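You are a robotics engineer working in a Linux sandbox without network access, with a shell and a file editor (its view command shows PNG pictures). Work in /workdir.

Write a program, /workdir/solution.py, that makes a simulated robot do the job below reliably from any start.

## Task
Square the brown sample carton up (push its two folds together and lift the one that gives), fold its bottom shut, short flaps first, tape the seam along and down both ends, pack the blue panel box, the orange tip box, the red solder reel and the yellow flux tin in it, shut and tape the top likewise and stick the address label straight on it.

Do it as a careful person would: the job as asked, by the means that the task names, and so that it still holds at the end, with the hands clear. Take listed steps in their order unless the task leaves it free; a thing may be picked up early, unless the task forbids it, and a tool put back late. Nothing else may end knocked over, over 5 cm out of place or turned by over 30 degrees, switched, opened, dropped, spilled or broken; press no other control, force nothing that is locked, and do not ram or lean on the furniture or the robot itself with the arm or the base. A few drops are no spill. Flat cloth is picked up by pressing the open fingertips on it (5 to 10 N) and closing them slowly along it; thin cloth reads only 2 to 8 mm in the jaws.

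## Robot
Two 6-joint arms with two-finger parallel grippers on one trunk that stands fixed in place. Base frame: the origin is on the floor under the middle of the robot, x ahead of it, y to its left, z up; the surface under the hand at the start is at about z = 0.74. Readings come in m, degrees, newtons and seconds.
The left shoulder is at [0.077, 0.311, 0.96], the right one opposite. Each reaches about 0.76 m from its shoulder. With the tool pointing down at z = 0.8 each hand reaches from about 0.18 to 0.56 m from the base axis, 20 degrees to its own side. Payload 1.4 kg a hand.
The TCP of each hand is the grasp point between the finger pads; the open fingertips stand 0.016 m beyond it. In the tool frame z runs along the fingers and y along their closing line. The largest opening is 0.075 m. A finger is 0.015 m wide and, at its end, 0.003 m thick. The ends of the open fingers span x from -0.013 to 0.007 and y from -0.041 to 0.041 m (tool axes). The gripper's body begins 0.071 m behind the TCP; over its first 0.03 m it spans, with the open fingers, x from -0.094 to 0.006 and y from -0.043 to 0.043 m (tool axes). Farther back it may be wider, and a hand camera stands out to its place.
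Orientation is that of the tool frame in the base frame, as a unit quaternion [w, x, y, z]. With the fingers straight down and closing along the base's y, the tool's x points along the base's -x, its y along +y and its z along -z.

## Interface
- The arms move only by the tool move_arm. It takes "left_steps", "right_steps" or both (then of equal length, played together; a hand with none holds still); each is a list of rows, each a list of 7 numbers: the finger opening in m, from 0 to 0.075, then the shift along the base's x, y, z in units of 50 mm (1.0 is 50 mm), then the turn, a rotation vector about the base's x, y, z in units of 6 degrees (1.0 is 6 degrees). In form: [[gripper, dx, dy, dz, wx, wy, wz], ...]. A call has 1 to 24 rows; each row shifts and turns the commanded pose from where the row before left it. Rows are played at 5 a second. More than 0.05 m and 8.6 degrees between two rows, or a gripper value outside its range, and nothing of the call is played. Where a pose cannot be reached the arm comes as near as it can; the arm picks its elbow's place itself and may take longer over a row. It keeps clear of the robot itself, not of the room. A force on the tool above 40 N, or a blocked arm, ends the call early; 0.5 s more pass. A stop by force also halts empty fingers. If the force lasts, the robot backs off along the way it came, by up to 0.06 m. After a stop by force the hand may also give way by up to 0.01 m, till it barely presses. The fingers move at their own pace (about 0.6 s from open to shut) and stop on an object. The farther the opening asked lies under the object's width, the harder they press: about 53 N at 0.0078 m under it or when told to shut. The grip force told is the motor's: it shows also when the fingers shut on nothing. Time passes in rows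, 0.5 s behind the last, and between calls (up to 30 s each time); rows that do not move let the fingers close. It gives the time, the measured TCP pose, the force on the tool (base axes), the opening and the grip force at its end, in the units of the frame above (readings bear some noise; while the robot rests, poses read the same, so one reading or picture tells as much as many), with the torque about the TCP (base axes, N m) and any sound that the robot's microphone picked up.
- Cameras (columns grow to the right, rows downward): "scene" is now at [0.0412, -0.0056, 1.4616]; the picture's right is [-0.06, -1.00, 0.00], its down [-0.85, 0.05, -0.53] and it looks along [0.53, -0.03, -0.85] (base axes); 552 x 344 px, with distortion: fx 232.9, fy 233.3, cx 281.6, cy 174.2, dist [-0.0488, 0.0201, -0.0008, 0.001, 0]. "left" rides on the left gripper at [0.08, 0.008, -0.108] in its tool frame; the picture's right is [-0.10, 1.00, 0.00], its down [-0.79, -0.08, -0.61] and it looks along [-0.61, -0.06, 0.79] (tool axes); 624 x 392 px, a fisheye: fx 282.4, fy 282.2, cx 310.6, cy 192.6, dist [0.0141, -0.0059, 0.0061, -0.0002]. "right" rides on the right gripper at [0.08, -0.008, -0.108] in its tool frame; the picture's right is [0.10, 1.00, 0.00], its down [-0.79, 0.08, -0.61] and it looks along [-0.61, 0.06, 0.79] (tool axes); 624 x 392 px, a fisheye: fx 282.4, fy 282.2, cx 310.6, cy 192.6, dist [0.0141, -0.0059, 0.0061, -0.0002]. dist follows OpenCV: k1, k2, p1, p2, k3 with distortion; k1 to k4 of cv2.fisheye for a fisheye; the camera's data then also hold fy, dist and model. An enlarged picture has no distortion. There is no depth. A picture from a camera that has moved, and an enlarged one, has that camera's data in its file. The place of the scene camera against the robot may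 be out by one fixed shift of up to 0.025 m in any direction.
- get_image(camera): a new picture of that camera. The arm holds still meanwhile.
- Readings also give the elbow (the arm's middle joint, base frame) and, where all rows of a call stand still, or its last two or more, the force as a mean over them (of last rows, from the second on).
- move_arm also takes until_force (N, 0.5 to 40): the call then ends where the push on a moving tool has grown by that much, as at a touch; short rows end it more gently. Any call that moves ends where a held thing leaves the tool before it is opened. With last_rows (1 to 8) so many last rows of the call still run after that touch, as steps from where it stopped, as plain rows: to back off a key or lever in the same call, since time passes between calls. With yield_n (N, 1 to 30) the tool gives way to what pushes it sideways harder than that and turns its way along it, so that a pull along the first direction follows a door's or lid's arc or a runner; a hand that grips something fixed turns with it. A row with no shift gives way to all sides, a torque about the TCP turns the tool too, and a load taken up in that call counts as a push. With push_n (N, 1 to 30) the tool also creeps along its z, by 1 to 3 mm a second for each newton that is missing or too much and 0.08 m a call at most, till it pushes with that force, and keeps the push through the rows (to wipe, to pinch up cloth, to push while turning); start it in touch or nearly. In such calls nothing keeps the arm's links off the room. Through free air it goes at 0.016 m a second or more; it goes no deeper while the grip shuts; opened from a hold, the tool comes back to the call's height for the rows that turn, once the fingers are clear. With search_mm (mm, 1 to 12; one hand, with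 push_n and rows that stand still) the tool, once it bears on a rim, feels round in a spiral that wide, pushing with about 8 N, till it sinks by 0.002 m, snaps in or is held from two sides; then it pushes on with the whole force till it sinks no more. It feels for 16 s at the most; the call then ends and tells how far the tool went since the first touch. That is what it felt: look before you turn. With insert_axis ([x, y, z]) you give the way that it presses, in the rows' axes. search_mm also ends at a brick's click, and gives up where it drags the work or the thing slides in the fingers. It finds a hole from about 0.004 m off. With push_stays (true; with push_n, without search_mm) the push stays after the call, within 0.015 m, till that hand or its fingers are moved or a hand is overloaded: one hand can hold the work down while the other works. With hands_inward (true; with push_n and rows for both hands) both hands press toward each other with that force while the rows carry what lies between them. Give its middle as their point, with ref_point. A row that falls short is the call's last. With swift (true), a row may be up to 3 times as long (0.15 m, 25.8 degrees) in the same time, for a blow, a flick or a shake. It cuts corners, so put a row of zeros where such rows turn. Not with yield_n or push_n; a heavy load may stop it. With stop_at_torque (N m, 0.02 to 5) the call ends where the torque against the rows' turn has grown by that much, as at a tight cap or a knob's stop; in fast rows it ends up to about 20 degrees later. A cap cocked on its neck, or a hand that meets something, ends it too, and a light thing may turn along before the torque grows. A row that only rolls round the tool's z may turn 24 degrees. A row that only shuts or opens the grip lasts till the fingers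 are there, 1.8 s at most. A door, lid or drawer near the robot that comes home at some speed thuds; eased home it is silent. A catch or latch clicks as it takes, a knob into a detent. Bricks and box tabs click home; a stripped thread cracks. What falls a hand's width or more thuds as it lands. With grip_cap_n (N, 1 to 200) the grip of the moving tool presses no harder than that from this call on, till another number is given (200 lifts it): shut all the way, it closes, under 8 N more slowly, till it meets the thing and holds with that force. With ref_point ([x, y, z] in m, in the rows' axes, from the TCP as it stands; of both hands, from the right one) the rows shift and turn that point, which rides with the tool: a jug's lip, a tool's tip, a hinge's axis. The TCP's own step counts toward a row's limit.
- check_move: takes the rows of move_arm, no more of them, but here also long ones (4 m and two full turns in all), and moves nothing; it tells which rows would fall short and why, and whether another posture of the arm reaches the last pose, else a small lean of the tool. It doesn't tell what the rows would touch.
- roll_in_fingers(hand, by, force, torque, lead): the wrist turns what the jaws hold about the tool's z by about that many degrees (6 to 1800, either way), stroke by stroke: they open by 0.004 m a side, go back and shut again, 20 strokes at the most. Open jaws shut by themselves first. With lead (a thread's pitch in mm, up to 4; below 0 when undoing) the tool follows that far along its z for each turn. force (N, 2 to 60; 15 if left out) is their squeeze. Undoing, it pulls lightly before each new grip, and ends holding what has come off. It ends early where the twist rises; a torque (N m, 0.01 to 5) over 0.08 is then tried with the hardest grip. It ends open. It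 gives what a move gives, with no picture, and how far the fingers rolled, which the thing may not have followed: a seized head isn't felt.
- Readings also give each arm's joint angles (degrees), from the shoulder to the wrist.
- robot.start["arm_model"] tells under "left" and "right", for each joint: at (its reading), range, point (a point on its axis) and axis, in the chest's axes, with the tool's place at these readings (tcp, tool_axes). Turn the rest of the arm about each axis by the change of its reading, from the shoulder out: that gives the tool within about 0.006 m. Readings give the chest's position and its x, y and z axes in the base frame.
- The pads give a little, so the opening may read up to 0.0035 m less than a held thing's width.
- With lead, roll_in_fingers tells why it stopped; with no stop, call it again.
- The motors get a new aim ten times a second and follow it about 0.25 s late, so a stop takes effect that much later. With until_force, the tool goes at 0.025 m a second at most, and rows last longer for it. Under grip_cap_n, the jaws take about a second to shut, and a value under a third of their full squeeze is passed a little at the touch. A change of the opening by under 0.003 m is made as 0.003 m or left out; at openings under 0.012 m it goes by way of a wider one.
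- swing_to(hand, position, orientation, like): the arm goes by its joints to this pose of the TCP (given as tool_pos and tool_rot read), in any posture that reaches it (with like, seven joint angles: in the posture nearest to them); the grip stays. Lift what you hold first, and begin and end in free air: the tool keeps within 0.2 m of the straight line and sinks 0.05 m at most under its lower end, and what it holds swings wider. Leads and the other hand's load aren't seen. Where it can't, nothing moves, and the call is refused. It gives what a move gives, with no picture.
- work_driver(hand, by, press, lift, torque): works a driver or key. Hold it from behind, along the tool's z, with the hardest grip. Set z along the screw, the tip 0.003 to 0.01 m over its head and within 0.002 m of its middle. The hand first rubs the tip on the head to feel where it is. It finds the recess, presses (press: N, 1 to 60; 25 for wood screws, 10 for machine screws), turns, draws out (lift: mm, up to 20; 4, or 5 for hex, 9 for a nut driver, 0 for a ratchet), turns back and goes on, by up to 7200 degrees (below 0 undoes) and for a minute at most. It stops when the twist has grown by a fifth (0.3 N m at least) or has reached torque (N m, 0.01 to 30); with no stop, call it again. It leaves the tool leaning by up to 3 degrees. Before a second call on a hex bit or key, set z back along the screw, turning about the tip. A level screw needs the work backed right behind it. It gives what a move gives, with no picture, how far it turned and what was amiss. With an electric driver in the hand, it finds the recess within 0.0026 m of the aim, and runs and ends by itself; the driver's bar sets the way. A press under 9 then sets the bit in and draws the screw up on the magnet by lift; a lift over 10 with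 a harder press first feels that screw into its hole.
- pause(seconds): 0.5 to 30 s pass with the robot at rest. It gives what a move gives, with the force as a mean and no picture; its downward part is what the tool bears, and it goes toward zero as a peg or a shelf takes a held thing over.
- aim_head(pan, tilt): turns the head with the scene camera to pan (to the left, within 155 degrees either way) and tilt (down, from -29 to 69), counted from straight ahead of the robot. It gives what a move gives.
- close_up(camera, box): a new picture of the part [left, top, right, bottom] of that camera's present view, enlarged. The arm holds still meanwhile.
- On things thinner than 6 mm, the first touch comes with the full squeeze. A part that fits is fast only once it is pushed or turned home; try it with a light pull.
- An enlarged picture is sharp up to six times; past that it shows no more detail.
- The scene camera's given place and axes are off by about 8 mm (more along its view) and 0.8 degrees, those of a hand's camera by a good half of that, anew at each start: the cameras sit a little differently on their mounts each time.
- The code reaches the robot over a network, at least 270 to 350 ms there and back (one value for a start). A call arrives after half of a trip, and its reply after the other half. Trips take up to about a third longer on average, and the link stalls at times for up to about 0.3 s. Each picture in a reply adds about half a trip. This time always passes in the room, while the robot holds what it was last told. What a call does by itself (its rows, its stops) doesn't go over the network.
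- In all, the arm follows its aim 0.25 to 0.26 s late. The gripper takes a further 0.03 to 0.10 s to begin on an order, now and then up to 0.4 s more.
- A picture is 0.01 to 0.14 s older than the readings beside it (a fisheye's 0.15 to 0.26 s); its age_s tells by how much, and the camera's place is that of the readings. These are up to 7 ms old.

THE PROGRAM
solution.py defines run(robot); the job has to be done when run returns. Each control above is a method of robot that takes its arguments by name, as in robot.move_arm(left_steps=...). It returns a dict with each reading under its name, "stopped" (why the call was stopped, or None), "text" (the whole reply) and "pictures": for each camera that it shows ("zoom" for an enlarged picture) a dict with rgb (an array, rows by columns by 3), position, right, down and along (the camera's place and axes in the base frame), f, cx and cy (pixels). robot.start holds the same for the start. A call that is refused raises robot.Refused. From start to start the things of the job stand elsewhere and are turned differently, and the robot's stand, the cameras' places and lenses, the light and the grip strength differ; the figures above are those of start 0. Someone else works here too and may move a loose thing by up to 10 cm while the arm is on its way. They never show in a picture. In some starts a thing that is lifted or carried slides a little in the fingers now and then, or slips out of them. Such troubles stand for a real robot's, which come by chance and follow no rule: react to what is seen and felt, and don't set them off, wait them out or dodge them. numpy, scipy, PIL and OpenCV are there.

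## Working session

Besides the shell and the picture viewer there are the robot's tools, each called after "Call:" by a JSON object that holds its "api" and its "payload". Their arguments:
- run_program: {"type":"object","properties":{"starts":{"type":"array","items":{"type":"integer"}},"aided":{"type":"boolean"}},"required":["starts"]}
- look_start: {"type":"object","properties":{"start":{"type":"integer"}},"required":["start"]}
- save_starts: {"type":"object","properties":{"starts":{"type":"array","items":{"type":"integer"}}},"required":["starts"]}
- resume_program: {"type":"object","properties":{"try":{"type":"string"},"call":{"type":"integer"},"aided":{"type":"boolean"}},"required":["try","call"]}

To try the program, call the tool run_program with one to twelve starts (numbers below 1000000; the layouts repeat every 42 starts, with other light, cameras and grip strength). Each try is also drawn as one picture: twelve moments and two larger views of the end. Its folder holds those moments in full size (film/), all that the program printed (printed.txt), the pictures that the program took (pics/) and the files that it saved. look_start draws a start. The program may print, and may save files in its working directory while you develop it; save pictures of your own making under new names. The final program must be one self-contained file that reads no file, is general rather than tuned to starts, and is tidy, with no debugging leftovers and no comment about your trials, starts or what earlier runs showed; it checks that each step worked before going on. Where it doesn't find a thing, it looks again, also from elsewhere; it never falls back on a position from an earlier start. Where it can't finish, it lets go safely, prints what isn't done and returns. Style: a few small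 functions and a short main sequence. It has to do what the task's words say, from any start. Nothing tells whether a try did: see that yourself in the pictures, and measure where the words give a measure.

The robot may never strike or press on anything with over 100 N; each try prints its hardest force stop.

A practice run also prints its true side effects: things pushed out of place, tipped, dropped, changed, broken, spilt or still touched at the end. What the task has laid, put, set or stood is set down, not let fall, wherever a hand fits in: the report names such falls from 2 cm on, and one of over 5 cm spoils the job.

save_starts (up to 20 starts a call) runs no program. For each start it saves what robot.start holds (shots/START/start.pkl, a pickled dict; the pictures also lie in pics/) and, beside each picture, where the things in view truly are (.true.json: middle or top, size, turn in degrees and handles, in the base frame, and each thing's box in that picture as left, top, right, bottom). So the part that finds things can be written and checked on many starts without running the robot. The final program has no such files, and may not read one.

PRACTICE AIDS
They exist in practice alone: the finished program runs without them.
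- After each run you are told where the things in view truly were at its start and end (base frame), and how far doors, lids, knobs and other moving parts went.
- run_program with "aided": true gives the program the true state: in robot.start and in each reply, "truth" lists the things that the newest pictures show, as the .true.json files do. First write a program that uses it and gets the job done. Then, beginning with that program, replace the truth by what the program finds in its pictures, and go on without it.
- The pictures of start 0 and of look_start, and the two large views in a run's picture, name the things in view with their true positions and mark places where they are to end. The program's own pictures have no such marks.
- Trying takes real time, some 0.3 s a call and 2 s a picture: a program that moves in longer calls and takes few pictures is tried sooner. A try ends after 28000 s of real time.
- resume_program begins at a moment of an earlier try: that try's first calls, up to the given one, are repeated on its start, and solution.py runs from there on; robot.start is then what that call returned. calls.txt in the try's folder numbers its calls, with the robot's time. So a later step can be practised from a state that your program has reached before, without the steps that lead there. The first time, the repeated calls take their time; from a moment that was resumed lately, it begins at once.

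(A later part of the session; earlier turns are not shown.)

```bash
cd /workdir && cat src/b_arms.py src/c_see.py
```

```text
# ---------------------------------------------------------------- moving the arms

class Arms:
    """Moves the soft arms: by checked ways through free air, and with feedback where they touch."""

    def __init__(self, robot):
        self.robot = robot
        self.reading = robot.start
        self.sent = {hand: (*self.pose(hand), min(.075, self.width(hand))) for hand in SIDE}
        self.lead = {hand: np.zeros(6) for hand in SIDE}       # how far the joints' commands run ahead
        self.aim = {}
        self.load = {}                                         # balls of what a hand holds
        self.unsure = set()                                    # hands whose commanded pose a stop has changed
        self.sounds = ''
        self.random = np.random.default_rng(0)

    def call(self, name, **arguments):
        reply = getattr(self.robot, name)(**arguments)
        if 't' in reply:
            self.reading = reply
            self.sounds += ''.join(line for line in reply['text'].split('\n') if line.startswith('heard'))
        return reply

    def pose(self, hand):
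        return vec(*self.reading[hand + '_tool_pos']), from_quaternion(self.reading[hand + '_tool_rot'])

    def point(self, hand, at=TIP):
        tcp, axes = self.pose(hand)
        return tcp + axes @ at

    def width(self, hand):
        return self.reading[hand + '_gripper_width']

    def play(self, paths, step, **options):
        """Runs each hand through its list of (tcp, axes, opening); False if that was cut short."""
        rows, poses = {hand: [] for hand in paths}, {hand: [] for hand in paths}
        last = {hand: self.sent[hand] for hand in paths}
        for stage in zip(*paths.values()):
            stage = dict(zip(paths, stage))
            moves = {hand: (to[0] - last[hand][0], rotvec(to[1] @ last[hand][1].T)) for hand, to in stage.items()}
            count = max(max(norm(shift), norm(turn) * .3) for shift, turn in moves.values()) // step + 1
            for hand, (shift, turn) in moves.items():
                tcp, axes, grip = last[hand]
                for part in np.arange(1, count + 1) / count:
                    opening = float(np.clip(grip + part * (stage[hand][2] - grip), 0, .075))
                    rows[hand].append([opening, *map(float, np.r_[shift / .05, np.degrees(turn) / 6] / count)])
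                    poses[hand].append((tcp + part * shift, cv2.Rodrigues(part * turn)[0] @ axes, opening))
            last = stage
        for first in range(0, len(rows[hand]), 24):
            reply = self.call('move_arm', **{h + '_steps': rows[h][first:first + 24] for h in paths}, **options)
            stopped = reply['stopped'] or 'out of reach' in reply['text']
            for hand in paths:
                end = poses[hand][:first + 24][-1]
                self.sent[hand] = (*self.pose(hand), end[2]) if stopped else end
            if stopped:
                self.unsure |= set(paths)
                return False
        return True

    def command(self, hand, aim):
        """The pose to ask for so that the hand comes to its aim and presses there."""
        q = joints(hand, aim)
        strain = np.degrees(jacobian(hand, q, aim.at)[:3].T @ (aim.push + aim.drag) / STIFFNESS)
        return (*forward(hand, np.clip(q + self.lead[hand] + strain, LOW + .5, HIGH - .5))[:2], aim.grip)

    def glide(self, *stages, step=.015, **options):
        """Straight from one stage ({hand: aim}) to the next, without feedback."""
        self.aim.update(stages[-1])
        return self.play({hand: [self.command(hand, stage[hand]) for stage in stages] for hand in stages[0]},
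                         step, **options)

    def correct(self, hand, aim, limit):
        """Adds to the lead what the hand lags behind its aim, except along its push. Returns that lag."""
        tcp, axes = self.pose(hand)
        lag = shift = aim.point - tcp - axes @ aim.at
        jac = jacobian(hand, joints(hand, aim), aim.at)
        if aim.push.any():
            along = unit(aim.push)
            spring = along @ np.linalg.inv(jac[:3] / STIFFNESS @ jac[:3].T)
            shift = lag - along * (spring @ lag) / (spring @ along)
            lag = lag - along * (lag @ along)
        lead = self.lead[hand] + .8 * np.degrees(np.linalg.solve(jac, np.r_[shift, rotvec(aim.axes @ axes.T)]))
        force = np.linalg.lstsq(jac[:3].T / FRICTION[:, None], STIFFNESS * np.radians(lead) / FRICTION, rcond=None)[0]
        self.lead[hand] = lead * min(1, limit / (norm(force) + 1e-9))
        return norm(lag)

    def follow(self, *stages, within=.004, limit=14, tries=3, step=.012):
        """From stage to stage with feedback, straining by `limit` newtons at most. Returns the last lag."""
        for stage in stages:
            for _ in range(tries):
                self.glide(stage, step=step)
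                lag = max(self.correct(hand, aim, limit) for hand, aim in stage.items())
                if lag < within:
                    break
        return lag

    def grip(self, hand, width, **options):
        self.aim[hand] = self.aim[hand].opened(width)
        self.play({hand: [(*self.sent[hand][:2], width)]}, 1, **options)

    def wait(self, seconds):
        self.call('pause', seconds=seconds)

    def tool_balls(self, hand, width):
        return np.vstack([hand_balls(width), *([self.load[hand]] if hand in self.load else [])])

    def clearance(self, hand, q, width, obstacles, other=True):
        """The least gap to the obstacles, the trunk and the other arm, at each of the joint angles q."""
        balls = arm_balls(hand, q, self.tool_balls(hand, width))
        gaps = np.min([box.gap(balls).min(-1) for box in obstacles + TRUNK], 0)
        if other:
            other = OTHER[hand]
            still = arm_balls(other, inverse(other, *self.pose(other)), self.tool_balls(other, self.width(other)))
            apart = np.linalg.norm(balls[..., None, :3] - still[:, :3], axis=-1) - balls[..., 3:] - still[:, 3]
            gaps = np.minimum(gaps, apart.min((-1, -2)))
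        return gaps

    def plan(self, hand, aim, obstacles):
        """A short way in joint angles that keeps off everything, or None."""
        start, goal = inverse(hand, *self.pose(hand)), joints(hand, aim)
        width = max(aim.grip, self.width(hand))
        ends = self.clearance(hand, np.array([start, goal]), width, obstacles) - .004

        def route(vias):
            nodes = [start, *vias, goal]
            return np.vstack([np.linspace(a, b, int(np.abs((b - a) * vec(1, 1, 1, .6, .6, .4)).max() / 2.5) + 2)[1:]
                              for a, b in zip(nodes, nodes[1:])])

        def free(way, margin):
            run = np.linalg.norm(np.diff(forward(hand, way)[0], axis=0, prepend=self.pose(hand)[0][None]), axis=1).cumsum()
            need = np.minimum(margin, np.minimum(ends[0] + run / 6, ends[1] + (run[-1] - run) / 6))
            return all((self.clearance(hand, way[part], width, obstacles) > need[part]).all()
                       for part in (slice(2, None, 5), slice(None)))

        if free(route([]), .035):
            return route([])
        for margin, spread in ((.035, 12), (.03, 25), (.015, 15), (.015, 40)):
            tries = [np.clip(start + np.outer(np.sort(self.random.random(count)), goal - start)
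                             + self.random.normal(0, spread, (count, 6)) - vec(0, spread / 2, 0, 0, 0, 0),
                             LOW + 5, HIGH - 5) for count in (1, 2) * 100]
            for way in sorted(map(route, tries), key=len):
                if free(way, margin):
                    return way
        return None

    def travel(self, hand, aim, obstacles):
        """Takes one hand through free air to its aim."""
        for _ in range(3):
            way = self.plan(hand, aim, obstacles)
            if way is None:
                raise Trouble('no free way for the %s arm' % hand)
            self.lead[hand], self.aim[hand] = np.zeros(6), aim
            tcps, axes, _ = forward(hand, np.clip(way[::-2][::-1], LOW + .5, HIGH - .5))
            if self.play({hand: [(*pose, aim.grip) for pose in zip(tcps, axes)]}, .04):
                return self.settle(hand)
        raise Trouble('the %s arm was stopped on its way' % hand)

    def settle(self, hand):
        """After a stop, tells the robot afresh which pose is commanded."""
        if hand in self.unsure:
            tcp, axes, _ = self.sent[hand]
            try:
                self.call('swing_to', hand=hand, position=list(map(float, tcp)), orientation=to_quaternion(axes),
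                          like=self.reading[hand + '_joint angles'])
                self.unsure.discard(hand)
            except self.robot.Refused:
                pass


# ---------------------------------------------------------------- seeing

# log(red / green) and log(blue / green), counted from the table's
HUES = {'table': (0, 0), 'blue': (-.12, .25), 'grey': (.23, -.25), 'card': (.45, -.59), 'tape': (.62, -.83),
        'orange': (.78, -.96), 'red': (1.1, -.36), 'pink': (.6, -.22), 'yellow': (.36, -1.3)}
COLOURS = [*HUES, 'dark', 'white']
FINGERS = np.array([(x, s * y, z) for s in (1, -1) for x, y, z in
                    ((.007, .003, .016), (-.008, .003, .016), (.007, .023, -.05), (-.07, .023, -.05))])


def logs(picture):
    return np.log(cv2.GaussianBlur(picture['rgb'].astype(np.float32), (0, 0), .8) + 8)


def table_colour(picture):
    """The commonest bluish colour."""
    light = logs(picture)
    blueness = light[..., 2] - light[..., 0]
    return np.median(light[blueness > .75 * np.percentile(blueness, 93)], 0)


class View:
    """A picture sorted into colours, with its camera corrected by `fix` (a shift and a turn)."""

    def __init__(self, picture, table, fix=np.zeros(6)):
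        self.picture = picture
        self.correct(fix)
        self.matrix = np.array([[picture['f'], 0, picture['cx']], [0, picture.get('fy', picture['f']), picture['cy']],
                                [0, 0, 1]])
        self.dist = vec(*picture.get('dist', np.zeros(5)))
        self.fisheye = picture.get('model') == 'fisheye'
        light = logs(picture) - table
        hue = light[..., (0, 2)] - light[..., 1:2]
        self.colour = np.argmin([((hue - centre) ** 2).sum(-1) for centre in HUES.values()], 0)
        grey = self.colour == COLOURS.index('grey')
        self.colour[grey & (light[..., 1] < -.05)] = COLOURS.index('dark')
        self.colour[grey & (light[..., 1] > .3)] = COLOURS.index('white')

    def correct(self, fix):
        self.origin = self.picture['position'] + fix[:3]
        self.axes = cv2.Rodrigues(fix[3:])[0] @ np.column_stack([self.picture[k] for k in ('right', 'down', 'along')])

    def project(self, points):
        local = (points - self.origin) @ self.axes
        flat = local[..., :2] / np.maximum(local[..., 2:], .01)
        radius, k = np.linalg.norm(flat, axis=-1, keepdims=True) + 1e-9, self.dist
        if self.fisheye:
            flat = flat / radius * np.arctan(radius) * np.polyval([*k[::-1], 1], np.arctan(radius) ** 2)
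        else:
            flat = flat * (1 + k[0] * radius ** 2 + k[1] * radius ** 4)
        return flat * np.diag(self.matrix)[:2] + self.matrix[:2, 2]

    def on_level(self, pixels, z):
        """Where the pixels' rays meet the height z."""
        undistort = cv2.fisheye.undistortPoints if self.fisheye else cv2.undistortPoints
        flat = undistort(np.reshape(pixels, (-1, 1, 2)).astype(float), self.matrix, self.dist)[:, 0]
        rays = np.c_[flat, np.ones(len(flat))] @ self.axes.T
        return self.origin + rays * (z - self.origin[2]) / rays[:, 2:]

    def has(self, colours):
        return np.isin(self.colour, [COLOURS.index(name) for name in colours.split()])

    def draw(self, solids):
        """The mask of convex solids, each given by its corners."""
        mask = np.zeros(self.colour.shape, np.uint8)
        for corners in solids:
            pixels = np.clip(self.project(corners) * 16, -1e6, 1e6).astype(np.int32)
            cv2.fillConvexPoly(mask, cv2.convexHull(pixels), 1, shift=4)
        return mask

    def share(self, solids, colours, outside=()):
        """How much of the solids' outline has these colours."""
        mask = self.draw(solids) > self.draw(outside)
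        return self.has(colours)[mask].mean() if mask.any() else 0.

    def blobs(self, colours, z, outside=()):
        """The patches of these colours as points at height z, the largest first."""
        mask = cv2.morphologyEx((self.has(colours) > self.draw(outside)).astype(np.uint8), cv2.MORPH_OPEN, np.ones((2, 2)))
        count, labels, stats, _ = cv2.connectedComponentsWithStats(mask)
        order = 1 + np.argsort(-stats[1:, cv2.CC_STAT_AREA])
        return [self.on_level(np.argwhere(labels == i)[:, ::-1], z) for i in order[:8] if stats[i, cv2.CC_STAT_AREA] > 8]

    def fit(self, looks, guesses, moves, outside=()):
        """The values for which looks(values), a list of (colours, solids), covers its colours best."""
        other = np.where(self.has('table'), -1, -.2)
        worth = {colours: np.where(self.has(colours) > self.draw(outside), 1, other).astype(np.float32)
                 for colours, _ in looks(guesses[0])}

        def score(values):
            total, covered = 0., np.zeros(self.colour.shape, np.uint8)
            for colours, solids in looks(values):
                mask = cv2.subtract(self.draw(solids), covered)
                total += cv2.mean(worth[colours], mask)[0] * cv2.countNonZero(mask)
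                covered |= mask
            return total

        def climb(values, sizes):
            best = score(values)
            for size in sizes:
                before = None
                while before != best:
                    before = best
                    for move in np.vstack([moves, -moves]) * size:
                        while (tried := score(values + move)) > best:
                            best, values = tried, values + move
            return values, best

        guesses = sorted((vec(*guess) for guess in guesses), key=score)[-4:]
        return climb(max((climb(guess, (4, 2)) for guess in guesses), key=lambda found: found[1])[0], (1, .5, .25))[0]

    def fingertip(self, tcp, axes, reach):
        """The pixel of the shut fingers' tip, within `reach` of where it should be, and how well the wedge fits."""
        tip = tcp + axes @ TIP
        pixel = self.project(tip)
        scale = self.matrix[0, 0] / ((tip - self.origin) @ self.axes[:, 2])
        half, room = int(.022 * scale), int(reach * scale)
        edge = 2 * (half + room)
        column, row = np.clip(np.round(pixel), 0, np.array(self.colour.shape[::-1])).astype(int) + edge
        wedge = np.pad(self.draw([tcp + FINGERS @ axes.T]), edge)[row - half:row + half + 1, column - half:column + half + 1]
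        ring = cv2.dilate(wedge, np.ones((half // 2 * 2 + 1,) * 2)) - wedge
        template = (wedge / max(wedge.sum(), 1) - ring / max(ring.sum(), 1)).astype(np.float32)
        dark = np.pad(self.has('dark').astype(np.float32), edge, constant_values=.5)
        half += room
        match = cv2.matchTemplate(dark[row - half:row + half + 1, column - half:column + half + 1], template, cv2.TM_CCORR)
        _, quality, _, place = cv2.minMaxLoc(match)
        return pixel + place - room, quality


def camera_fix(sightings):
    """The scene camera's shift and turn that put the fingertips, each a (view, tcp, axes), where they are seen."""
    fix = np.zeros(6)
    for reach in (.055, .015):
        found = [(view, tcp + axes @ TIP, *view.fingertip(tcp, axes, reach)) for view, tcp, axes in sightings]
        found = [entry for entry in found if entry[3] > .6]

        def misses(fix):
            for view, *_ in sightings:
                view.correct(fix)
            return np.array([(view.project(tip) - pixel) / view.matrix[0, 0] * norm(tip - view.origin)
                             for view, tip, pixel, _ in found]).ravel()

        prior = vec(.02, .02, .02, .012, .012, .012)
        fix = least_squares(lambda fix: np.r_[misses(fix) / .003, fix / prior], fix, loss='soft_l1', x_scale=prior).x
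        agreeing = (np.linalg.norm(misses(fix).reshape(-1, 2), axis=1) < .01).sum()
    return fix, agreeing
```

```bash
cd /workdir && cat src/d_things.py src/e_bench.py
```

```text
# ---------------------------------------------------------------- the things

LENGTH, WIDTH, HEIGHT, FLAP = .227, .157, .1, .075      # the carton's outside
CARTON, GUN, FEEDER = 'carton', 'tape gun', 'label feeder'


class Spot(NamedTuple):
    """Where a thing stands on the table, how it is turned, and how far the carton's creases are bent."""
    x: float
    y: float
    yaw: float
    bend: float = 0.

    @property
    def axes(self):
        return spin(2, self.yaw)

    def at(self, x=0., y=0., z=0.):
        return vec(self.x, self.y, TABLE) + self.axes @ vec(x, y, z)

    def shifted(self, x=0., y=0., turn=0.):
        return Spot(*self.at(x, y)[:2], self.yaw + turn, self.bend)

    def toward(self, other, part):
        return Spot(*(vec(*self) + part * (vec(*other) - self)))

    def apart(self, other):
        """How far a point a hand's width from the middle is from its place in the other spot."""
        return norm(self.at() - other.at()) + .1 * abs(np.radians(self.yaw - other.yaw))

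    def box(self, x, y, z):
        """The box over these three ranges of the thing's own axes."""
        low, high = np.transpose([x, y, z])
        return Box(self.at(*(low + high) / 2), (high - low) / 2, self.axes)

    def block(self, length, width, height):
        return self.box((-length / 2, length / 2), (-width / 2, width / 2), (0, height))

    def drum(self, radius, heights, x=0., y=0.):
        rim = spin(2, np.arange(0, 360, 20))[..., 0] * radius
        return np.vstack([self.at(x, y, z) + rim for z in heights])


class Item(NamedTuple):
    colour: str
    size: tuple
    period: int             # the turn after which it looks the same; 0 if it is round
    bends = ()              # bends to try, from the least to the most, if it has creases

    def boxes(self, spot):
        return [spot.block(*self.size)]

    def looks(self, spot):
        solid = spot.block(*self.size).corners() if self.period else spot.drum(self.size[0] / 2, (0, self.size[2]))
        return [(self.colour, [solid])]


class Gun:
    """Lies on its side; x runs from the handle to the roller."""
    colour, size, period, bends = 'red', (.3, .125, .055), 360, ()

    def boxes(self, spot):
        return [spot.box((-.154, -.02), (-.03, -.004), (0, .045)), spot.box((-.018, .092), (-.035, .05), (0, .058)),
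                spot.box((-.005, .08), (-.048, .063), (0, .058)), spot.box((.08, .154), (-.063, -.02), (0, .055))]

    def looks(self, spot):
        return [('red', [spot.box((-.1535, -.03), (-.028, -.006), (.014, .044)).corners(),
                         spot.drum(.034, (.055,), .037, .0075)]),
                ('tape orange', [spot.drum(.055, (.005, .053), .037, .0075)]),
                ('dark', [spot.drum(.0125, (.004, .054), .141, -.05)])]


class Feeder:
    """The label hangs over its edge toward -y."""
    colour, size, period, bends = 'dark', (.12, .118, .075), 360, ()

    def boxes(self, spot):
        return [spot.block(*self.size), spot.box((-.031, .031), (-.083, 0), (.07, .076))]

    def looks(self, spot):
        return [('white', [spot.box((-.031, .031), (-.083, .017), (.074, .075)).corners()]),
                ('dark', [spot.box((-.059, .059), (-.05, .059), (0, .075)).corners()])]


class Flat:
    """The carton as it comes; the fold that gives is toward +x, and the bottom flaps are toward -y."""
    colour, size, period, bends = 'card', (.372, .246, .008), 180, ()

    def boxes(self, spot):
        return [spot.block(*self.size)]

    def looks(self, spot):
        return [('card', [spot.block(*self.size).corners()])]


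class Tube:
    """The opened carton on its side; bend is the angle of its short walls to the table."""
    colour, size, period, bends = 'card', (.33, .246, .157), 180, (2, 45, 90, 120)

    def boxes(self, spot):
        shift, height = .152 * cos(spot.bend), .152 * sin(spot.bend) + .005
        return [spot.box((part * shift - .114 + min(0, shift / 3), part * shift + .114 + max(0, shift / 3)),
                         (-.123, .123), (part * height, (part + 1 / 3) * height)) for part in (0, 1 / 3, 2 / 3)]

    def looks(self, spot):
        floor = spot.block(LENGTH, .246, .004 + .004 * cos(spot.bend)).corners()
        return [('card', [np.vstack([floor, floor + spot.axes @ vec(cos(spot.bend), 0, sin(spot.bend)) * .153])])]


class Standing(NamedTuple):
    """The squared carton, x along its seam; bend is how far the pair of flaps being worked on is folded in."""
    rim: float              # the height of the upper creases
    pair: str
    colour, size, period, bends = 'card tape', (.3, .2, .24), 180, (-60, 0, 50, 95)

    def boxes(self, spot):
        short, long = (spot.bend, 0) if self.pair == 'short' else (90, spot.bend)
        flaps = []
        for turn, half, across, angle in ((0, .112, .072, short), (180, .112, .072, short),
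                                          (90, .0765, .11, long), (270, .0765, .11, long)):
            axes = spin(2, spot.yaw + turn) @ spin(1, -angle)
            flaps.append(Box(spot.shifted(turn=turn).at(half, 0, self.rim) + axes[:, 2] * FLAP / 2,
                             vec(.002, across, FLAP / 2), axes))
        return [spot.block(LENGTH, WIDTH, self.rim), *flaps]

    def looks(self, spot):
        return [(self.colour, [box.corners() for box in self.boxes(spot)])]


ITEMS = {'blue panel box': Item('blue', (.08, .046, .038), 180),
         'orange tip box': Item('orange tape', (.1, .032, .024), 180),
         'red solder reel': Item('red pink', (.052, .052, .032), 0),
         'yellow flux tin': Item('yellow', (.048, .048, .03), 0)}


class Bench:
    """What is known of the table and the things on it."""

    def __init__(self, arms):
        self.arms = arms
        self.fix = np.zeros(6)
        self.kinds = {GUN: Gun(), CARTON: Flat(), FEEDER: Feeder(), **ITEMS}
        self.spots = {}
        self.furniture = [Box(vec(.5, 0, .72), vec(.5, 1, .1)), Box(vec(.85, 0, .9), vec(.25, .35, .15)),
                          Box(vec(.5, .75, 1), vec(1, .2, 1))]
        self.park()
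        arms.call('aim_head', pan=0, tilt=55)
        self.table = table_colour(self.picture('get_image', camera='scene'))
        self.wide()

    def picture(self, name, **arguments):
        return next(iter(self.arms.call(name, **arguments)['pictures'].values()))

    def wide(self):
        self.whole = View(self.picture('get_image', camera='scene'), self.table, self.fix)
        return self.whole

    def close(self, point, half):
        """An enlarged view that reaches `half` above and below the point."""
        size = self.whole.colour.shape[::-1]
        half = vec(1.4, 1) * half * self.whole.matrix[0, 0] / ((point - self.whole.origin) @ self.whole.axes[:, 2])
        middle = np.clip(self.whole.project(point), half, size - half)
        box = [int(edge) for edge in (*(middle - half), *(middle + half))]
        self.detail = View(self.picture('close_up', camera='scene', box=box), self.table, self.fix)
        return self.detail

    def from_hand(self, hand):
        picture = self.picture('get_image', camera=hand)
        return View(picture, table_colour(picture))

    def things(self, *but):
        return [box for name, spot in self.spots.items() if name not in but for box in self.kinds[name].boxes(spot)]

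    def obstacles(self, *but):
        return self.furniture + self.things(*but)

    def go(self, stage, *but):
        """Takes the hands through free air to their aims, in whichever order that can be done."""
        waiting = []
        for hand, aim in stage.items():
            if self.arms.plan(hand, aim, self.obstacles(*but)) is None:
                waiting.append(hand)
            else:
                self.arms.travel(hand, aim, self.obstacles(*but))
        for hand in waiting:
            self.arms.travel(hand, stage[hand], self.obstacles(*but))

    def park(self, *hands):
        self.go({hand: Aim(vec(.25, .4 * SIDE[hand], .99), leaning(heading(-160 * SIDE[hand])))
                 for hand in hands or SIDE})

    def calibrate(self):
        """Corrects the scene camera's pose by where it sees the fingertips."""
        sightings = []
        for pair in (((.28, .12, .86), (.5, -.1, .86)), ((.5, .1, .86), (.28, -.12, .86)),
                     ((.38, .05, .86), (.44, -.28, .86)), ((.38, .07, .97), (.38, -.07, .97)),
                     ((.5, .2, .89), (.38, -.03, .86))):
            self.go({hand: Aim(vec(*point), leaning(-X, 15, -SIDE[hand] * Y, 35)) for hand, point in zip(SIDE, pair)})
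            view = self.close(np.mean(pair, 0), .18)
            for hand, s in SIDE.items():
                tcp, axes = self.arms.pose(hand)
                sightings.append((view, tcp + vec(.002, .007 * s, 0), axes))     # a leaning hand droops
        self.fix, agreeing = camera_fix(sightings)
        self.park()
        if agreeing < 6:
            raise Trouble('the scene camera does not see the fingertips')

    def survey(self):
        """Finds the table's edges, the board at its back, the wall beside it, and all things."""
        top = self.wide().blobs('table', TABLE)[0]
        (self.near, self.right), (far, self.left) = np.percentile(top[:, :2], (.2, 99.8), axis=0)
        self.near += .005
        self.back = far - .21
        self.furniture = [Box(vec(self.near + .35, 0, TABLE - .1), vec(.36, 1, .1)),
                          Box(vec(far, (self.left + self.right) / 2, .9), vec(.21, .24, .16)),
                          Box(vec(.5, self.left + .22, 1), vec(1, .2, 1))]
        for name in self.kinds:
            self.find(name)

    def hiding(self, name):
        """The outlines of what else is known to stand about."""
        return [self.furniture[1].corners(), TRUNK[0].corners()] * (name != CARTON) + [
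            solid for other, spot in self.spots.items() if other != name and self.kinds[other].size[2] > .01
            for _, solids in self.kinds[other].looks(spot) for solid in solids]

    def patches(self, name, view):
        """The places on the table where the view shows the thing's colour."""
        kind = self.kinds[name]
        middles = [np.median(patch, 0) for patch in view.blobs(kind.colour, TABLE + .7 * kind.size[2], self.hiding(name))]
        return [Spot(x, y, 0) for x, y, _ in middles if self.near < x < self.back + .1 and self.right < y < self.left][:4]

    def match(self, name, view, guesses):
        """The spot near one of the guesses where the view shows this thing, or None."""
        kind, hiding = self.kinds[name], self.hiding(name)
        guesses = guesses + [guess._replace(bend=bend) for guess in guesses for bend in kind.bends]
        moves = [(.002, 0, 0, 0), (0, .002, 0, 0), *[(0, 0, .2 / kind.size[0], 0)] * bool(kind.period),
                 *[(0, 0, 0, 2), (*.005 * heading(guesses[0].yaw)[:2], 0, 2)] * bool(kind.bends)]

        def spot_of(values):
            return Spot(*values[:3], np.clip(values[3], min(kind.bends, default=0), max(kind.bends, default=0)))

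        spot = spot_of(view.fit(lambda values: kind.looks(spot_of(values)), guesses, np.array(moves), hiding))
        shares = [[view.share(solids, colours, hiding) for colours in (own, 'table')]
                  for own, solids in kind.looks(spot) if kind.colour in own]
        return spot if all(own > .2 and own > 2 * table for own, table in shares) else None

    def search(self, name, view):
        """Where the thing is in this view, however it is turned, or None."""
        last = self.spots.get(name, Spot(0, 0, -90))
        guesses = [Spot(place.x, place.y, last.yaw + turn - self.kinds[name].period / 2, last.bend)
                   for place in self.patches(name, view) for turn in range(0, self.kinds[name].period + 1, 15)]
        return self.match(name, view, guesses) if guesses else None

    def close_on(self, name, spot):
        size = self.kinds[name].size
        return self.close(spot.at(z=size[2] / 2), .06 + .45 * max(size))

    def sightings(self, name):
        """Tries where the thing was, then all over the table, then again with the arms out of the way."""
        if name in self.spots:
            yield self.match(name, self.close_on(name, self.spots[name]), [self.spots[name]])
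            self.wide()
        for _ in range(2):
            for place in self.patches(name, self.whole):
                yield self.search(name, self.close_on(name, place))
            self.park()
            self.wide()

    def find(self, name):
        spot = next(filter(None, self.sightings(name)), None)
        if spot is None:
            raise Trouble('the %s is nowhere to be seen' % name)
        self.spots[name] = spot
        return spot

    def approach(self, name, plan):
        """Goes to the first stage of plan(spot), afresh if the thing has moved by then. Returns the other stages."""
        for _ in range(4):
            spot = self.spots[name]
            stages = plan(spot)
            self.go(stages[0])
            if self.find(name).apart(spot) < .012:
                return stages[1:]
        raise Trouble('the %s does not stay in one place' % name)

    def room(self, points, *but):
        """How far the points are from the nearest thing."""
        balls = np.c_[points, np.zeros(len(points))]
        return min(box.gap(balls).min() for box in self.furniture[1:] + self.things(*but))
```

```bash
cd /workdir && cat src/f_square.py src/g_carry.py; cat dev/dbg.py dev/x3.py dev/res dev/lg dev/v dev/mk dev/offline.py
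```

```text
# ---------------------------------------------------------------- squaring the carton up

SLIDE = (37, 100), (0, .1)


def flat_room(bench, spot):
    """How far the flat carton would lie from the nearest thing."""
    grid = np.array(list(product(np.linspace(-.186, .186, 13), np.linspace(-.123, .123, 9), [.01])))
    return bench.room(spot.at() + grid @ spot.axes.T, CARTON)


def at_fold(hand, spot, angle, tilt):
    """The left fingertips at the foot of the opening carton, or the right ones astride its upper right edge.

    The carton slides to the right as it opens, to leave room for its walls to lean over.
    """
    spot = spot.shifted(np.interp(angle, *SLIDE) - np.interp(spot.bend, *SLIDE))
    along, away, _ = spot.axes.T
    if hand == 'left':
        axes = leaning(-away, tilt, along, np.interp(angle, (50, 75, 112), (23, 27, 52)))
        return touching(spot.at(-.111, -.01, np.interp(angle, (16, 37, 75), (0, .005, .008))), axes, -Z)
    axes, width = leaning(-away, tilt, -along, 14), np.interp(angle, (37, 87), (.06, .028))
    return Aim(spot.at(.112 + .153 * cos(angle), -.01, .002 + .153 * sin(angle)), axes, width,
               TIP + vec(np.clip(-.02 * axes[2, 0], -.007, .007), -width / 2, 0))


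def at_folds(bench, spot):
    """The easiest way for both hands to open the carton, and its score; it begins just beside the folds."""
    def way(hand, tilt):
        beside = at_fold(hand, spot, spot.bend, tilt).moved(-SIDE[hand] * .013 * spot.axes[:, 0])
        angles = (75, 100, 112) if hand == 'left' else (75, 110, 135)
        return [aim.moved(.004 * Z) for aim in (beside, *(at_fold(hand, spot, angle, tilt) for angle in angles))]
    return together(way, bench.obstacles(CARTON), (6, -6, 18, 30))


def place_to_open(bench):
    """The spot near the flat carton's own that leaves most room for it and the hands."""
    spot = bench.spots[CARTON]
    spots = [Spot(x, y, yaw) for x in np.arange(max(.3, bench.near + .1), .53, .02)
             for y in np.arange(-.12, .13, .015) for yaw in range(-120, -59, 10)]

    def score(goal):
        halfway = flat_room(bench, spot.toward(goal, .5))
        on_table = min(goal.at(.2)[0], goal.at(-.2)[0]) - bench.near - .06
        return min(flat_room(bench, goal) / .02, 1) + min(halfway / .04, 0) + min(on_table / .02, 0) - (
            goal.apart(spot) + 1.5 * abs(goal.x - .38) + abs(goal.yaw + 90) / 150)

    spots = sorted([spot] * int(abs(spot.yaw + 90) < 30) + spots, key=score)[-120:]
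    return max(spots, key=lambda goal: score(goal) + 2 * min(at_folds(bench, goal.shifted(-.075))[1], .6) + .1 * (goal is spot))


def drag_flat(bench, goal):
    """Two fingertips press on the flat carton and slide it toward the goal."""
    def plan(spot):
        end = spot.toward(goal, min(1, 60 / (abs(goal.yaw - spot.yaw) + 1)))
        across = heading(-90 - (end.yaw - spot.yaw) / 2 - spot.yaw)[:2] * vec(.11, .08)

        def way(hand, tilt, turn):
            axes = leaning(heading(180 - SIDE[hand] * turn), tilt)
            aims = [touching(spot.toward(end, part).at(*-SIDE[hand] * across, .008), axes, -Z) for part in (0, .33, .67, 1)]
            pull = unit(aims[-1].point - aims[0].point + 1e-6)
            return [aims[0].moved(.05 * Z), aims[0].pressing(-5 * Z), *(aim.pressing(2 * pull - 5 * Z) for aim in aims[1:]),
                    aims[-1].moved(.05 * Z)]
        return together(way, bench.obstacles(CARTON), (10, 25), (20, 50))[0]

    spot = bench.spots[CARTON]
    bench.arms.glide(*bench.approach(CARTON, plan), step=.008)
    bench.spots[CARTON] = spot.toward(goal, min(1, 60 / (abs(goal.yaw - spot.yaw) + 1)))
    bench.find(CARTON)


def lay_out(bench):
    """Brings the flat carton, its print to the right, to where it can be opened."""
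    if isinstance(bench.kinds[CARTON], Tube):
        bench.kinds[CARTON], bench.spots[CARTON] = Flat(), bench.spots[CARTON].shifted(.075)._replace(bend=0)
    spot = bench.find(CARTON)
    plain = [bench.detail.share([spot.shifted(turn=turn).box((.04, .17), (-.025, .025), (.007, .008)).corners()], 'card')
             for turn in (0, 180)]
    if plain[0] > plain[1]:
        bench.spots[CARTON] = spot._replace(yaw=wrap(spot.yaw + 270) - 90)
    for _ in range(6):
        goal = place_to_open(bench)
        if goal.apart(bench.spots[CARTON]) < .012:
            break
        drag_flat(bench, goal)
    bench.kinds[CARTON], bench.spots[CARTON] = Tube(), bench.spots[CARTON].shifted(-.075)


def feel_folds(bench, higher):
    """Puts the fingertips on the folds, and returns a function that gives their aims as the carton opens.

    A flat carton gives only if it is pushed right at its creases, so their height is taken from the table by touch.
    """
    def plan(spot):
        tips = at_folds(bench, spot._replace(bend=spot.bend * (spot.bend > 18)))[0][0]
        return [{hand: aim.moved(height * Z) for hand, aim in tips.items()} for height in (.06, .01, -.013)]

    def stage(angle, part=1.):
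        """The right hand presses along the wall that it lifts, and the left one bears that."""
        press = part * np.interp(angle, (10, 25, 50, 75, 100), (18, 13, 9, 5.5, 4))
        lift = part * np.interp(angle, (0, 55), (0, 4.5))
        push, drag = spot.axes @ vec(cos(angle), 0, sin(angle)) * -press, spot.axes @ vec(-sin(angle), 0, cos(angle)) * lift
        left, right = (at_fold(hand, spot, angle, tilts[hand]).moved(rises[hand] * Z) for hand in SIDE)
        return {'left': left.pressing(NONE, -push - drag),
                'right': right.pressing(push, drag)}

    arms = bench.arms
    near, down = bench.approach(CARTON, plan)
    arms.follow(near, within=.003)
    arms.glide(down, step=.004)
    spot = bench.spots[CARTON]
    spot = bench.spots[CARTON] = spot.shifted(-.013)._replace(bend=spot.bend if spot.bend > 18 else 2)
    along, away, _ = spot.axes.T
    tilts = {hand: np.degrees(np.arcsin(aim.axes[:, 2] @ away)) for hand, aim in down.items()}
    rises = {hand: arms.point(hand, aim.at)[2] - TABLE for hand, aim in down.items()}
    rises['right'] = rises['right'] + higher if spot.bend == 2 else -.006
    tips = stage(spot.bend, 0)
    arms.glide({'left': tips['left']})
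    arms.follow({'right': tips['right'].moved(.026 * along)}, within=.0015, tries=4)
    arms.glide({'right': tips['right'].moved(-.008 * along)}, step=.004)
    return stage


def open_out(bench, higher):
    """Pushes the folds together, lifts the right one, and holds it past square till the creases have set."""
    def slack(angle, part=1.):
        """Goes on to this angle, and tells how much farther apart the fingertips are than they should be."""
        tips = stage(angle, part)
        if angle < 40:
            arms.glide(tips, step=.005)
        else:
            arms.follow(tips, within=.008, tries=2, step=.006)
        read = [arms.point(hand, aim.at) for hand, aim in tips.items()]
        return norm(read[0] - read[1]) - norm(tips['left'].point - tips['right'].point)

    def gives():
        if slack(spot.bend, .35) < -.032 or (held := slack(spot.bend, .65)) < -.04:
            return False
        return all(-.03 < slack(angle) - held < .011 + .025 * (angle > 40) for angle in
                   (5, 9, 16, 25, 37, 50, 63, 75, 87, 100, 112) if angle > spot.bend)

    arms, stage = bench.arms, feel_folds(bench, higher)
    spot = bench.spots[CARTON]
    if gives():
        spot = bench.spots[CARTON] = spot.shifted(SLIDE[1][1] - np.interp(spot.bend, *SLIDE))._replace(bend=112)
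        arms.glide({'left': arms.aim['left'].pressing(NONE).moved(spot.axes @ vec(-.06, 0, .045))})
        bench.park('left')
        for angle in (120, 128, 134):
            arms.follow({'right': stage(angle)['right']}, within=.008, tries=2, step=.008)
        arms.wait(30)
        for angle in (124, 112, 100, 90, 84):
            arms.follow({'right': stage(angle, 0)['right']}, tries=1, step=.008)
    arms.glide({hand: arms.aim[hand].pressing(NONE) for hand in SIDE}, step=.008)
    for hand in 'right', 'left':
        arms.glide({hand: arms.aim[hand].moved(spot.axes @ vec(-SIDE[hand] * .015, 0, .05))})
    bench.find(CARTON)


def square_up(bench):
    for higher in 0, -.0015, .0015, -.003, .003, 0:
        if bench.spots[CARTON].bend < 18:
            lay_out(bench)
        open_out(bench, higher)
        if 80 < bench.spots[CARTON].bend < 105:
            return
    raise Trouble('the carton does not open')


# ---------------------------------------------------------------- moving the squared carton

BOTTOM_UP, UPRIGHT = .171, .1                           # the height of the upper creases


def work_spot(bench, yaw):
    """A place that suits both arms, and where the carton has room to turn."""
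    def score(spot):
        return min(bench.room(spot.at(z=.02)[None], CARTON), .19) - .25 * norm(spot.at() - vec(.41, -.02, TABLE))
    return max((Spot(x, y, yaw) for x in np.arange(max(.3, bench.near + .135), .52, .01)
                for y in np.arange(-.12, .12, .01)), key=score)


def pinched(bench, path, half, force):
    """Stages that carry the carton between two fingertips; path lists their middle and the way from left to right."""
    def way(hand, lean, tilt, roll):
        def aim(middle, azimuth, off=0.):
            inward, away = SIDE[hand] * heading(azimuth), heading(azimuth + 90)
            axes = rot(np.cross(away, Z), tilt) @ leaning(heading(180 + SIDE[hand] * roll), 0, inward, lean)
            return touching(middle - (half + off) * inward, axes, inward).pressing(force * inward * (off == 0))
        return [aim(*path[0], .04).moved(.03 * Z), aim(*path[0], .012), *(aim(*place) for place in path),
                aim(*path[-1], .012), aim(*path[-1], .04).moved(.03 * Z)]
    return together(way, bench.obstacles(CARTON), (30, 24), (0, 15, -15, 30, -30, 45, -45), (50, 42, 65))


def carry(bench, plan):
    stages = bench.approach(CARTON, lambda spot: plan(spot)[0])
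    bench.arms.follow(stages[0])
    bench.arms.glide(*stages[1:], step=.008)


def tip_over(bench, hold, reach, rest, goal):
    """Lifts the carton by a point (y, z) of its end walls, so that it swings round, and sets it down at the goal.

    reach is the point's distance from the farthest lower edge, and rest its height afterwards.
    """
    def plan(spot):
        start, azimuth = spot.at(0, *hold), wrap(spot.yaw + 90, 180) - 90
        roll, level = -np.sign(hold[0]) * spot.axes[:, 1], spot.at(0, hold[0])
        high = level + .05 * roll + (reach + .022) * Z
        path = [(point, azimuth) for point in (start, level + (reach - .017) * Z, level + .02 * roll + (reach + .008) * Z)]
        path += [(high + part * (goal.at(z=reach + .012) - high), azimuth + part * (goal.yaw - azimuth)) for part in (0, .5, 1)]
        return pinched(bench, path + [(goal.at(z=rest), goal.yaw)], LENGTH / 2, 4.5)
    carry(bench, plan)


def stand_up(bench):
    goal = work_spot(bench, -90)
    tip_over(bench, (-.036, .0785), .177, .159, goal)
    bench.kinds[CARTON], bench.spots[CARTON] = Standing(BOTTOM_UP, 'short'), goal
    bench.find(CARTON)


def bring(bench, yaw):
    """Slides and turns the standing carton to the work spot, at this yaw."""
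    for _ in range(7):
        goal = work_spot(bench, yaw)
        if bench.spots[CARTON].apart(goal) < .018:
            return

        def stroke(spot):
            sense = np.sign(goal.yaw - spot.yaw)
            azimuth = wrap(spot.yaw + 88 + 8 * sense, 90) - 88 - 8 * sense
            turn = np.clip(goal.yaw - spot.yaw, -138 - azimuth, -36 - azimuth)
            return azimuth, goal._replace(yaw=spot.yaw + turn, bend=spot.bend)

        def plan(spot):
            azimuth, end = stroke(spot)
            places = [spot.toward(end, part) for part in np.linspace(0, 1, 7)]
            path = [(place.at(z=bench.kinds[CARTON].rim - .025 + .004 * (place is not places[0])),
                     azimuth + place.yaw - spot.yaw) for place in places]
            return pinched(bench, path, LENGTH / 2 if abs(sin(azimuth - spot.yaw)) < .5 else WIDTH / 2, 6)

        carry(bench, plan)
        bench.spots[CARTON] = stroke(bench.spots[CARTON])[1]
        bench.find(CARTON)
    raise Trouble('the carton does not come to its place')


# ---- development hooks
import pickle, time, traceback
np.set_printoptions(precision=4, suppress=True, linewidth=220)
class D: n=0; warn=0; truth={}; fresh={}; pics=[]; hist={}; t=0; keep=0; tag=''
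def log(*a):
    s=' '.join(str(np.round(x,4)) if isinstance(x,(np.ndarray,float)) else '(%.3f,%.3f,%.0f)'%x if isinstance(x,Spot) else str(x) for x in a)
    open('log.txt','a').write(s+'\n')
def mm(v): return np.round(np.asarray(v)*1000).astype(int)
_call=Arms.call
def call(s,name,**k):
    r=_call(s,name,**k); D.n+=1; D.t=r.get('t',D.t)
    T={t['name'].replace('brown sample carton','C'):t for t in r.get('truth',[])}
    if r.get('pictures'):
        D.fresh=T; D.truth.update(T)
        if D.keep:
            for pic in r['pictures'].values(): D.pics.append(dict(n=D.n,tag=D.tag,pic=pic,truth=T,reading={k:v for k,v in s.reading.items() if k not in('pictures','text','truth','arm_model')}))
    extra=[l for l in r['text'].split('\n') if not l.startswith(('left_','right_','chest','head','t: ','left joints','right joints','truth','stops so far','hardest press'))]
    if extra and name not in('close_up','get_image') and extra!=['heard: rip']: D.warn+=1; D.warn<40 and log('  !',D.n,name,str(extra).replace('; the commanded pose is now the measured one','').replace(' (the readings are from after the stop)','').replace(', approached as far as the arm can','')[:200])
    return r
Arms.call=call
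def st(a,tag=''):
    o=[f'#{D.n} t={D.t}',tag]
    for h in SIDE:
        if h in a.aim: o+=[h[0].upper(),mm(a.point(h,a.aim[h].at)),'e',mm(a.point(h,a.aim[h].at)-a.aim[h].point),'F',np.round(a.reading[h+'_ft_force']).astype(int),'w',a.width(h)]
    log(*o)
def ct():
    c=D.fresh.get('C'); o=[]
    if c: o+=['C',c['centre'],c['yaw'],c['tilt']]
    o+=[''.join(w[0] for w in k.split()[1:])+'=%d'%t['now'] for k,t in sorted(D.fresh.items()) if 'now' in t]
    log('    true',*o)
def dump(): pickle.dump(D.pics,open('pics.pkl','wb'))
def true_spot(name,T=None):
    T=T or D.truth; t=T.get({CARTON:'C',GUN:'red tape gun'}.get(name,name))
    if not t: return None
    s=Spot(*t['centre'][:2],t['yaw'])
    return s.shifted(.075) if name==CARTON else s
def errors(b):
    o=[]
    for n,s in b.spots.items():
        t=true_spot(n); p=b.kinds[n].period
        o.append(n.split()[-1]+(' ?' if not t else ' %d,%d,%d'%(*mm(s.at()-t.at())[:2],wrap(s.yaw-t.yaw,p) if p else 0)))
    return ' | '.join(o)
def mark(b,name):
    a=b.arms; robot=a.robot; a.robot=None; a.reading={k:v for k,v in a.reading.items() if k not in('pictures','truth','arm_model')}
    w=b.whole; keep=w.colour,w.picture; w.colour=np.zeros(w.colour.shape,np.uint8); w.picture={k:v for k,v in w.picture.items() if k!='rgb'}
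    det=b.__dict__.pop('detail',None)
    import io,zlib
    class P(pickle.Pickler):
        def persistent_id(s,o): return o.__name__ if isinstance(o,type) and globals().get(o.__name__) is o else None
    f=io.BytesIO(); P(f).dump((D.n,b)); D.hist[name]=(D.n,zlib.compress(f.getvalue())); a.robot=robot; w.colour,w.picture=keep; b.detail=det
    pickle.dump(D.hist,open('state.pkl','wb')); log('== %s  call %d  t=%.0f'%(name,D.n,D.t))
def unmark(blob,robot=None):
    import io,zlib
    class U(pickle.Unpickler):
        def persistent_load(s,n): return globals()[n]
    D.n,b=U(io.BytesIO(zlib.decompress(blob))).load(); b.arms.robot=robot; return b
def carton_truth(b):
    T=D.fresh; k=b.kinds[CARTON]; c=T.get('C')
    if not c: return None
    if isinstance(k,Flat): return true_spot(CARTON,T)
    if isinstance(k,Tube): return Spot(*c['centre'][:2],c['yaw'])
    t=T.get('C inside')
    if 'C left wall' in T and 'C right wall' in T:
        l,r=vec(*T['C left wall']['centre']),vec(*T['C right wall']['centre']); return Spot(*((l+r)/2)[:2],angle_of(*(r-l)[:2]))
    if t: return Spot(*t['top'][:2],t['yaw'])
_find=Bench.find
def find(b,name):
    s=_find(b,name); t=carton_truth(b) if name==CARTON else true_spot(name,D.fresh); p=b.kinds[name].period
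    o=['#%d t=%.0f'%(D.n,D.t),'find',name.split()[-1],'(%.3f,%.3f,%.0f,%.0f)'%s]
    if t: o+=['err %d,%d,%d'%(*mm(s.at()-t.at())[:2],wrap(s.yaw-t.yaw,p) if p else 0)]
    if name==CARTON and D.fresh: o+=['tilt',D.fresh.get('C',{}).get('tilt')]+[''.join(w[0] for w in k.split()[1:])+'=%d'%t['now'] for k,t in sorted(D.fresh.items()) if 'now' in t]
    log(*o); return s
Bench.find=find
_together=together
def together(way,*a,**k):
    r=_together(way,*a,**k)
    if r[1]<.4 and 'at_folds' not in way.__qualname__: log('  low comfort',way.__qualname__.split('.')[0],'%.2f'%r[1])
    return r
def peek(b,tag='',point=None,half=.19):
    b.close(b.spots[CARTON].at(z=.1) if point is None else point,half); st(b.arms,tag); ct()
RESUME=None
def steps(robot,STEPS):
    import base64
    t=time.time(); b=None; names=[n for n,_ in STEPS]
    try:
        if RESUME:
            b=unmark(base64.b64decode(RESUME[1]),robot); b.arms.reading={**b.arms.reading,**robot.start}; STEPS=STEPS[names.index(RESUME[0])+1:] if RESUME[0] in names else STEPS
        else: b=Bench(Arms(robot)); b.calibrate(); b.survey(); log(b.fix,'edges',mm([b.near,b.back,b.left,b.right])); mark(b,'survey')
        for name,f in STEPS:
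            D.tag=name; D.b=b; f(b); mark(b,name)
    except Exception: log(traceback.format_exc()[-700:])
    log('real %.0f sim %.0f calls %d'%(time.time()-t,D.t,D.n)); dump()
def why(hand,aims,obstacles,load=None):
    c=comfort(hand,aims,obstacles,load); i=int(c.argmin()); aim=aims[i]; q=joints(hand,aim); m=np.minimum(q-LOW,HIGH-q)
    if m.min()/14<=c[i]+1e-6: return '%s[%d] %.2f J%d=%.0f'%(hand[0],i,c[i],m.argmin()+1,q[m.argmin()])
    best=min(obstacles+TRUNK,key=lambda box: comfort(hand,[aim],[box],load)[0]+1e-6*(box is not TRUNK[0])); tool=hand_balls(aim.grip)
    if load is not None: tool=np.vstack([tool,load])
    B=arm_balls(hand,q,tool); g=best.gap(B); k=int((g+np.r_[np.full(13,-.03),-np.minimum(.2*(TIP[2]-tool[:,2]),.022)]).argmin())
    return '%s[%d] %.2f %s gap %d to %s'%(hand[0],i,c[i],'link%d'%k if k<13 else 'tool%s'%mm(tool[k-13,:3]),g[k]*1000,mm(best.middle))
_glide=Arms.glide
def glide(a,*S,**k):
    r=_glide(a,*S,**k); s=S[-1]
    if D.verbose>1: D.b.close(D.b.spots[CARTON].at(z=.08),.2)
    if D.verbose:
        o=['#%d'%D.n]
        for h in s: o+=[h[0].upper(),mm(a.point(h,s[h].at)-s[h].point),np.round(a.reading[h+'_ft_force']).astype(int)]
        if D.verbose>1: o+=[mm(D.fresh.get('C',{}).get('centre',[0,0])[:2]),D.fresh.get('C',{}).get('yaw'),D.fresh.get('C',{}).get('tilt')]+[''.join(w[0] for w in k.split()[1:])+'=%d'%t['now'] for k,t in sorted(D.fresh.items()) if 'now' in t and abs(t['now'])>1.5]
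        log(*o)
    return r
Arms.glide=glide; D.verbose=0
def run(robot):
    D.keep=1
    steps(robot,[('lay',lay_out),('square',square_up),('stand',stand_up),('bring',lambda b: bring(b,-90))])
#!/bin/bash
# res <try dir prefix> <mark> <runner files...>: solution.py that goes on from that mark
cd /workdir; R=$(ls -d runs/$1* | head -1); M=$2; shift; shift
python3 - $R $M <<'PY'
import sys,pickle,base64
n,blob=pickle.load(open(sys.argv[1]+'/state.pkl','rb'))[sys.argv[2]]
open('dev/_state.py','w').write('RESUME=%r\n'%((sys.argv[2],base64.b64encode(blob).decode()),)); print(sys.argv[1],'call',n)
PY
dev/mk dev/dbg.py dev/_state.py "$@"
#!/bin/bash
# lg <run prefix> <from mark or -> [lines]: the log from that mark on
cd /workdir; for d in runs/$1*; do echo $d; if [ "${2:--}" = - ]; then cat $d/log.txt; else sed -n "/== $2 /,\$p" $d/log.txt; fi | grep -v -E '^ +(File|D.tag|~|raise|steps|Traceback)|^Traceback|^$' | sed -E 's/ [a-z]{2,3}f=-?[01]\b//g; s/ +/ /g; s/\[ /[/g; s/ w 0.0( |$)/ /g; s/; the commanded pose is now the measured one//; s/ bw=[0-9]+//; s/ rw=[0-9]+//' | cut -c1-170 | head -${3:-60}; done
#!/bin/bash
# tile the last run's pictures: v cols width pattern [n-th last run]
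cd /workdir; R=$(dev/last ${4:-1}); python3 dev/tile.py view/a.png $1 $2 $(ls $R/pics/*.png | grep -v /000_ | grep -E "${3:-.}")
#!/bin/bash
cd /workdir; cat src/*.py "$@" > solution.py; python3 -m py_compile solution.py && python3 dev/names.py solution.py && date +%T
exec(open('/workdir/dev/lib.py').read())
import json,os
os.makedirs('/tmp/fake',exist_ok=True); os.chdir('/tmp/fake')
def truth(s):
    o={}
    for c in ('left','right','scene'):
        d=json.load(open(f'/workdir/shots/{s}/pics/000_{c}.true.json'))
        for t in d['things']: o[t['name'].replace('brown sample carton','C')]=t
    return o
exec(open('/workdir/dev/fake.py').read().split("if __name__")[0].replace("S={}; exec(open('/workdir/solution.py').read(),S);","S=globals();"))
SCORES=[]
class Dry(Bench):
    def __init__(s,n):
        T=truth(n); s.arms=Arms(Fake(n)); s.kinds={GUN:Gun(),CARTON:Flat(),FEEDER:Feeder(),**ITEMS}; s.n=n
        if 'C' not in T: t=T['C inside']; T['C']=dict(centre=Spot(*t['top'][:2],t['yaw']).at(0,.042),yaw=t['yaw'])
        if 'red tape gun' not in T: T['red tape gun']=dict(centre=(.369,-.356),yaw=10)
        s.spots={k:true_spot(k,T) for k in s.kinds}; g=s.spots[GUN]; s.near=max(.18,g.x-.195); far=g.x+.5; s.back=far-.21; s.left=g.y+.865; s.right=g.y-.32
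        s.furniture=[Box(vec(s.near+.35,0,TABLE-.1),vec(.36,1,.1)),Box(vec(far,(s.left+s.right)/2,.9),vec(.21,.24,.16)),Box(vec(.5,s.left+.22,1),vec(1,.2,1))]
        s.park()
    def find(s,name): return s.spots[name]
_tog=together
def together(*a,**k):
    r=_tog(*a,**k); SCORES.append(r[1]); return r
def F(s): return '(%.2f,%.2f,%.0f)'%s[:3]
```

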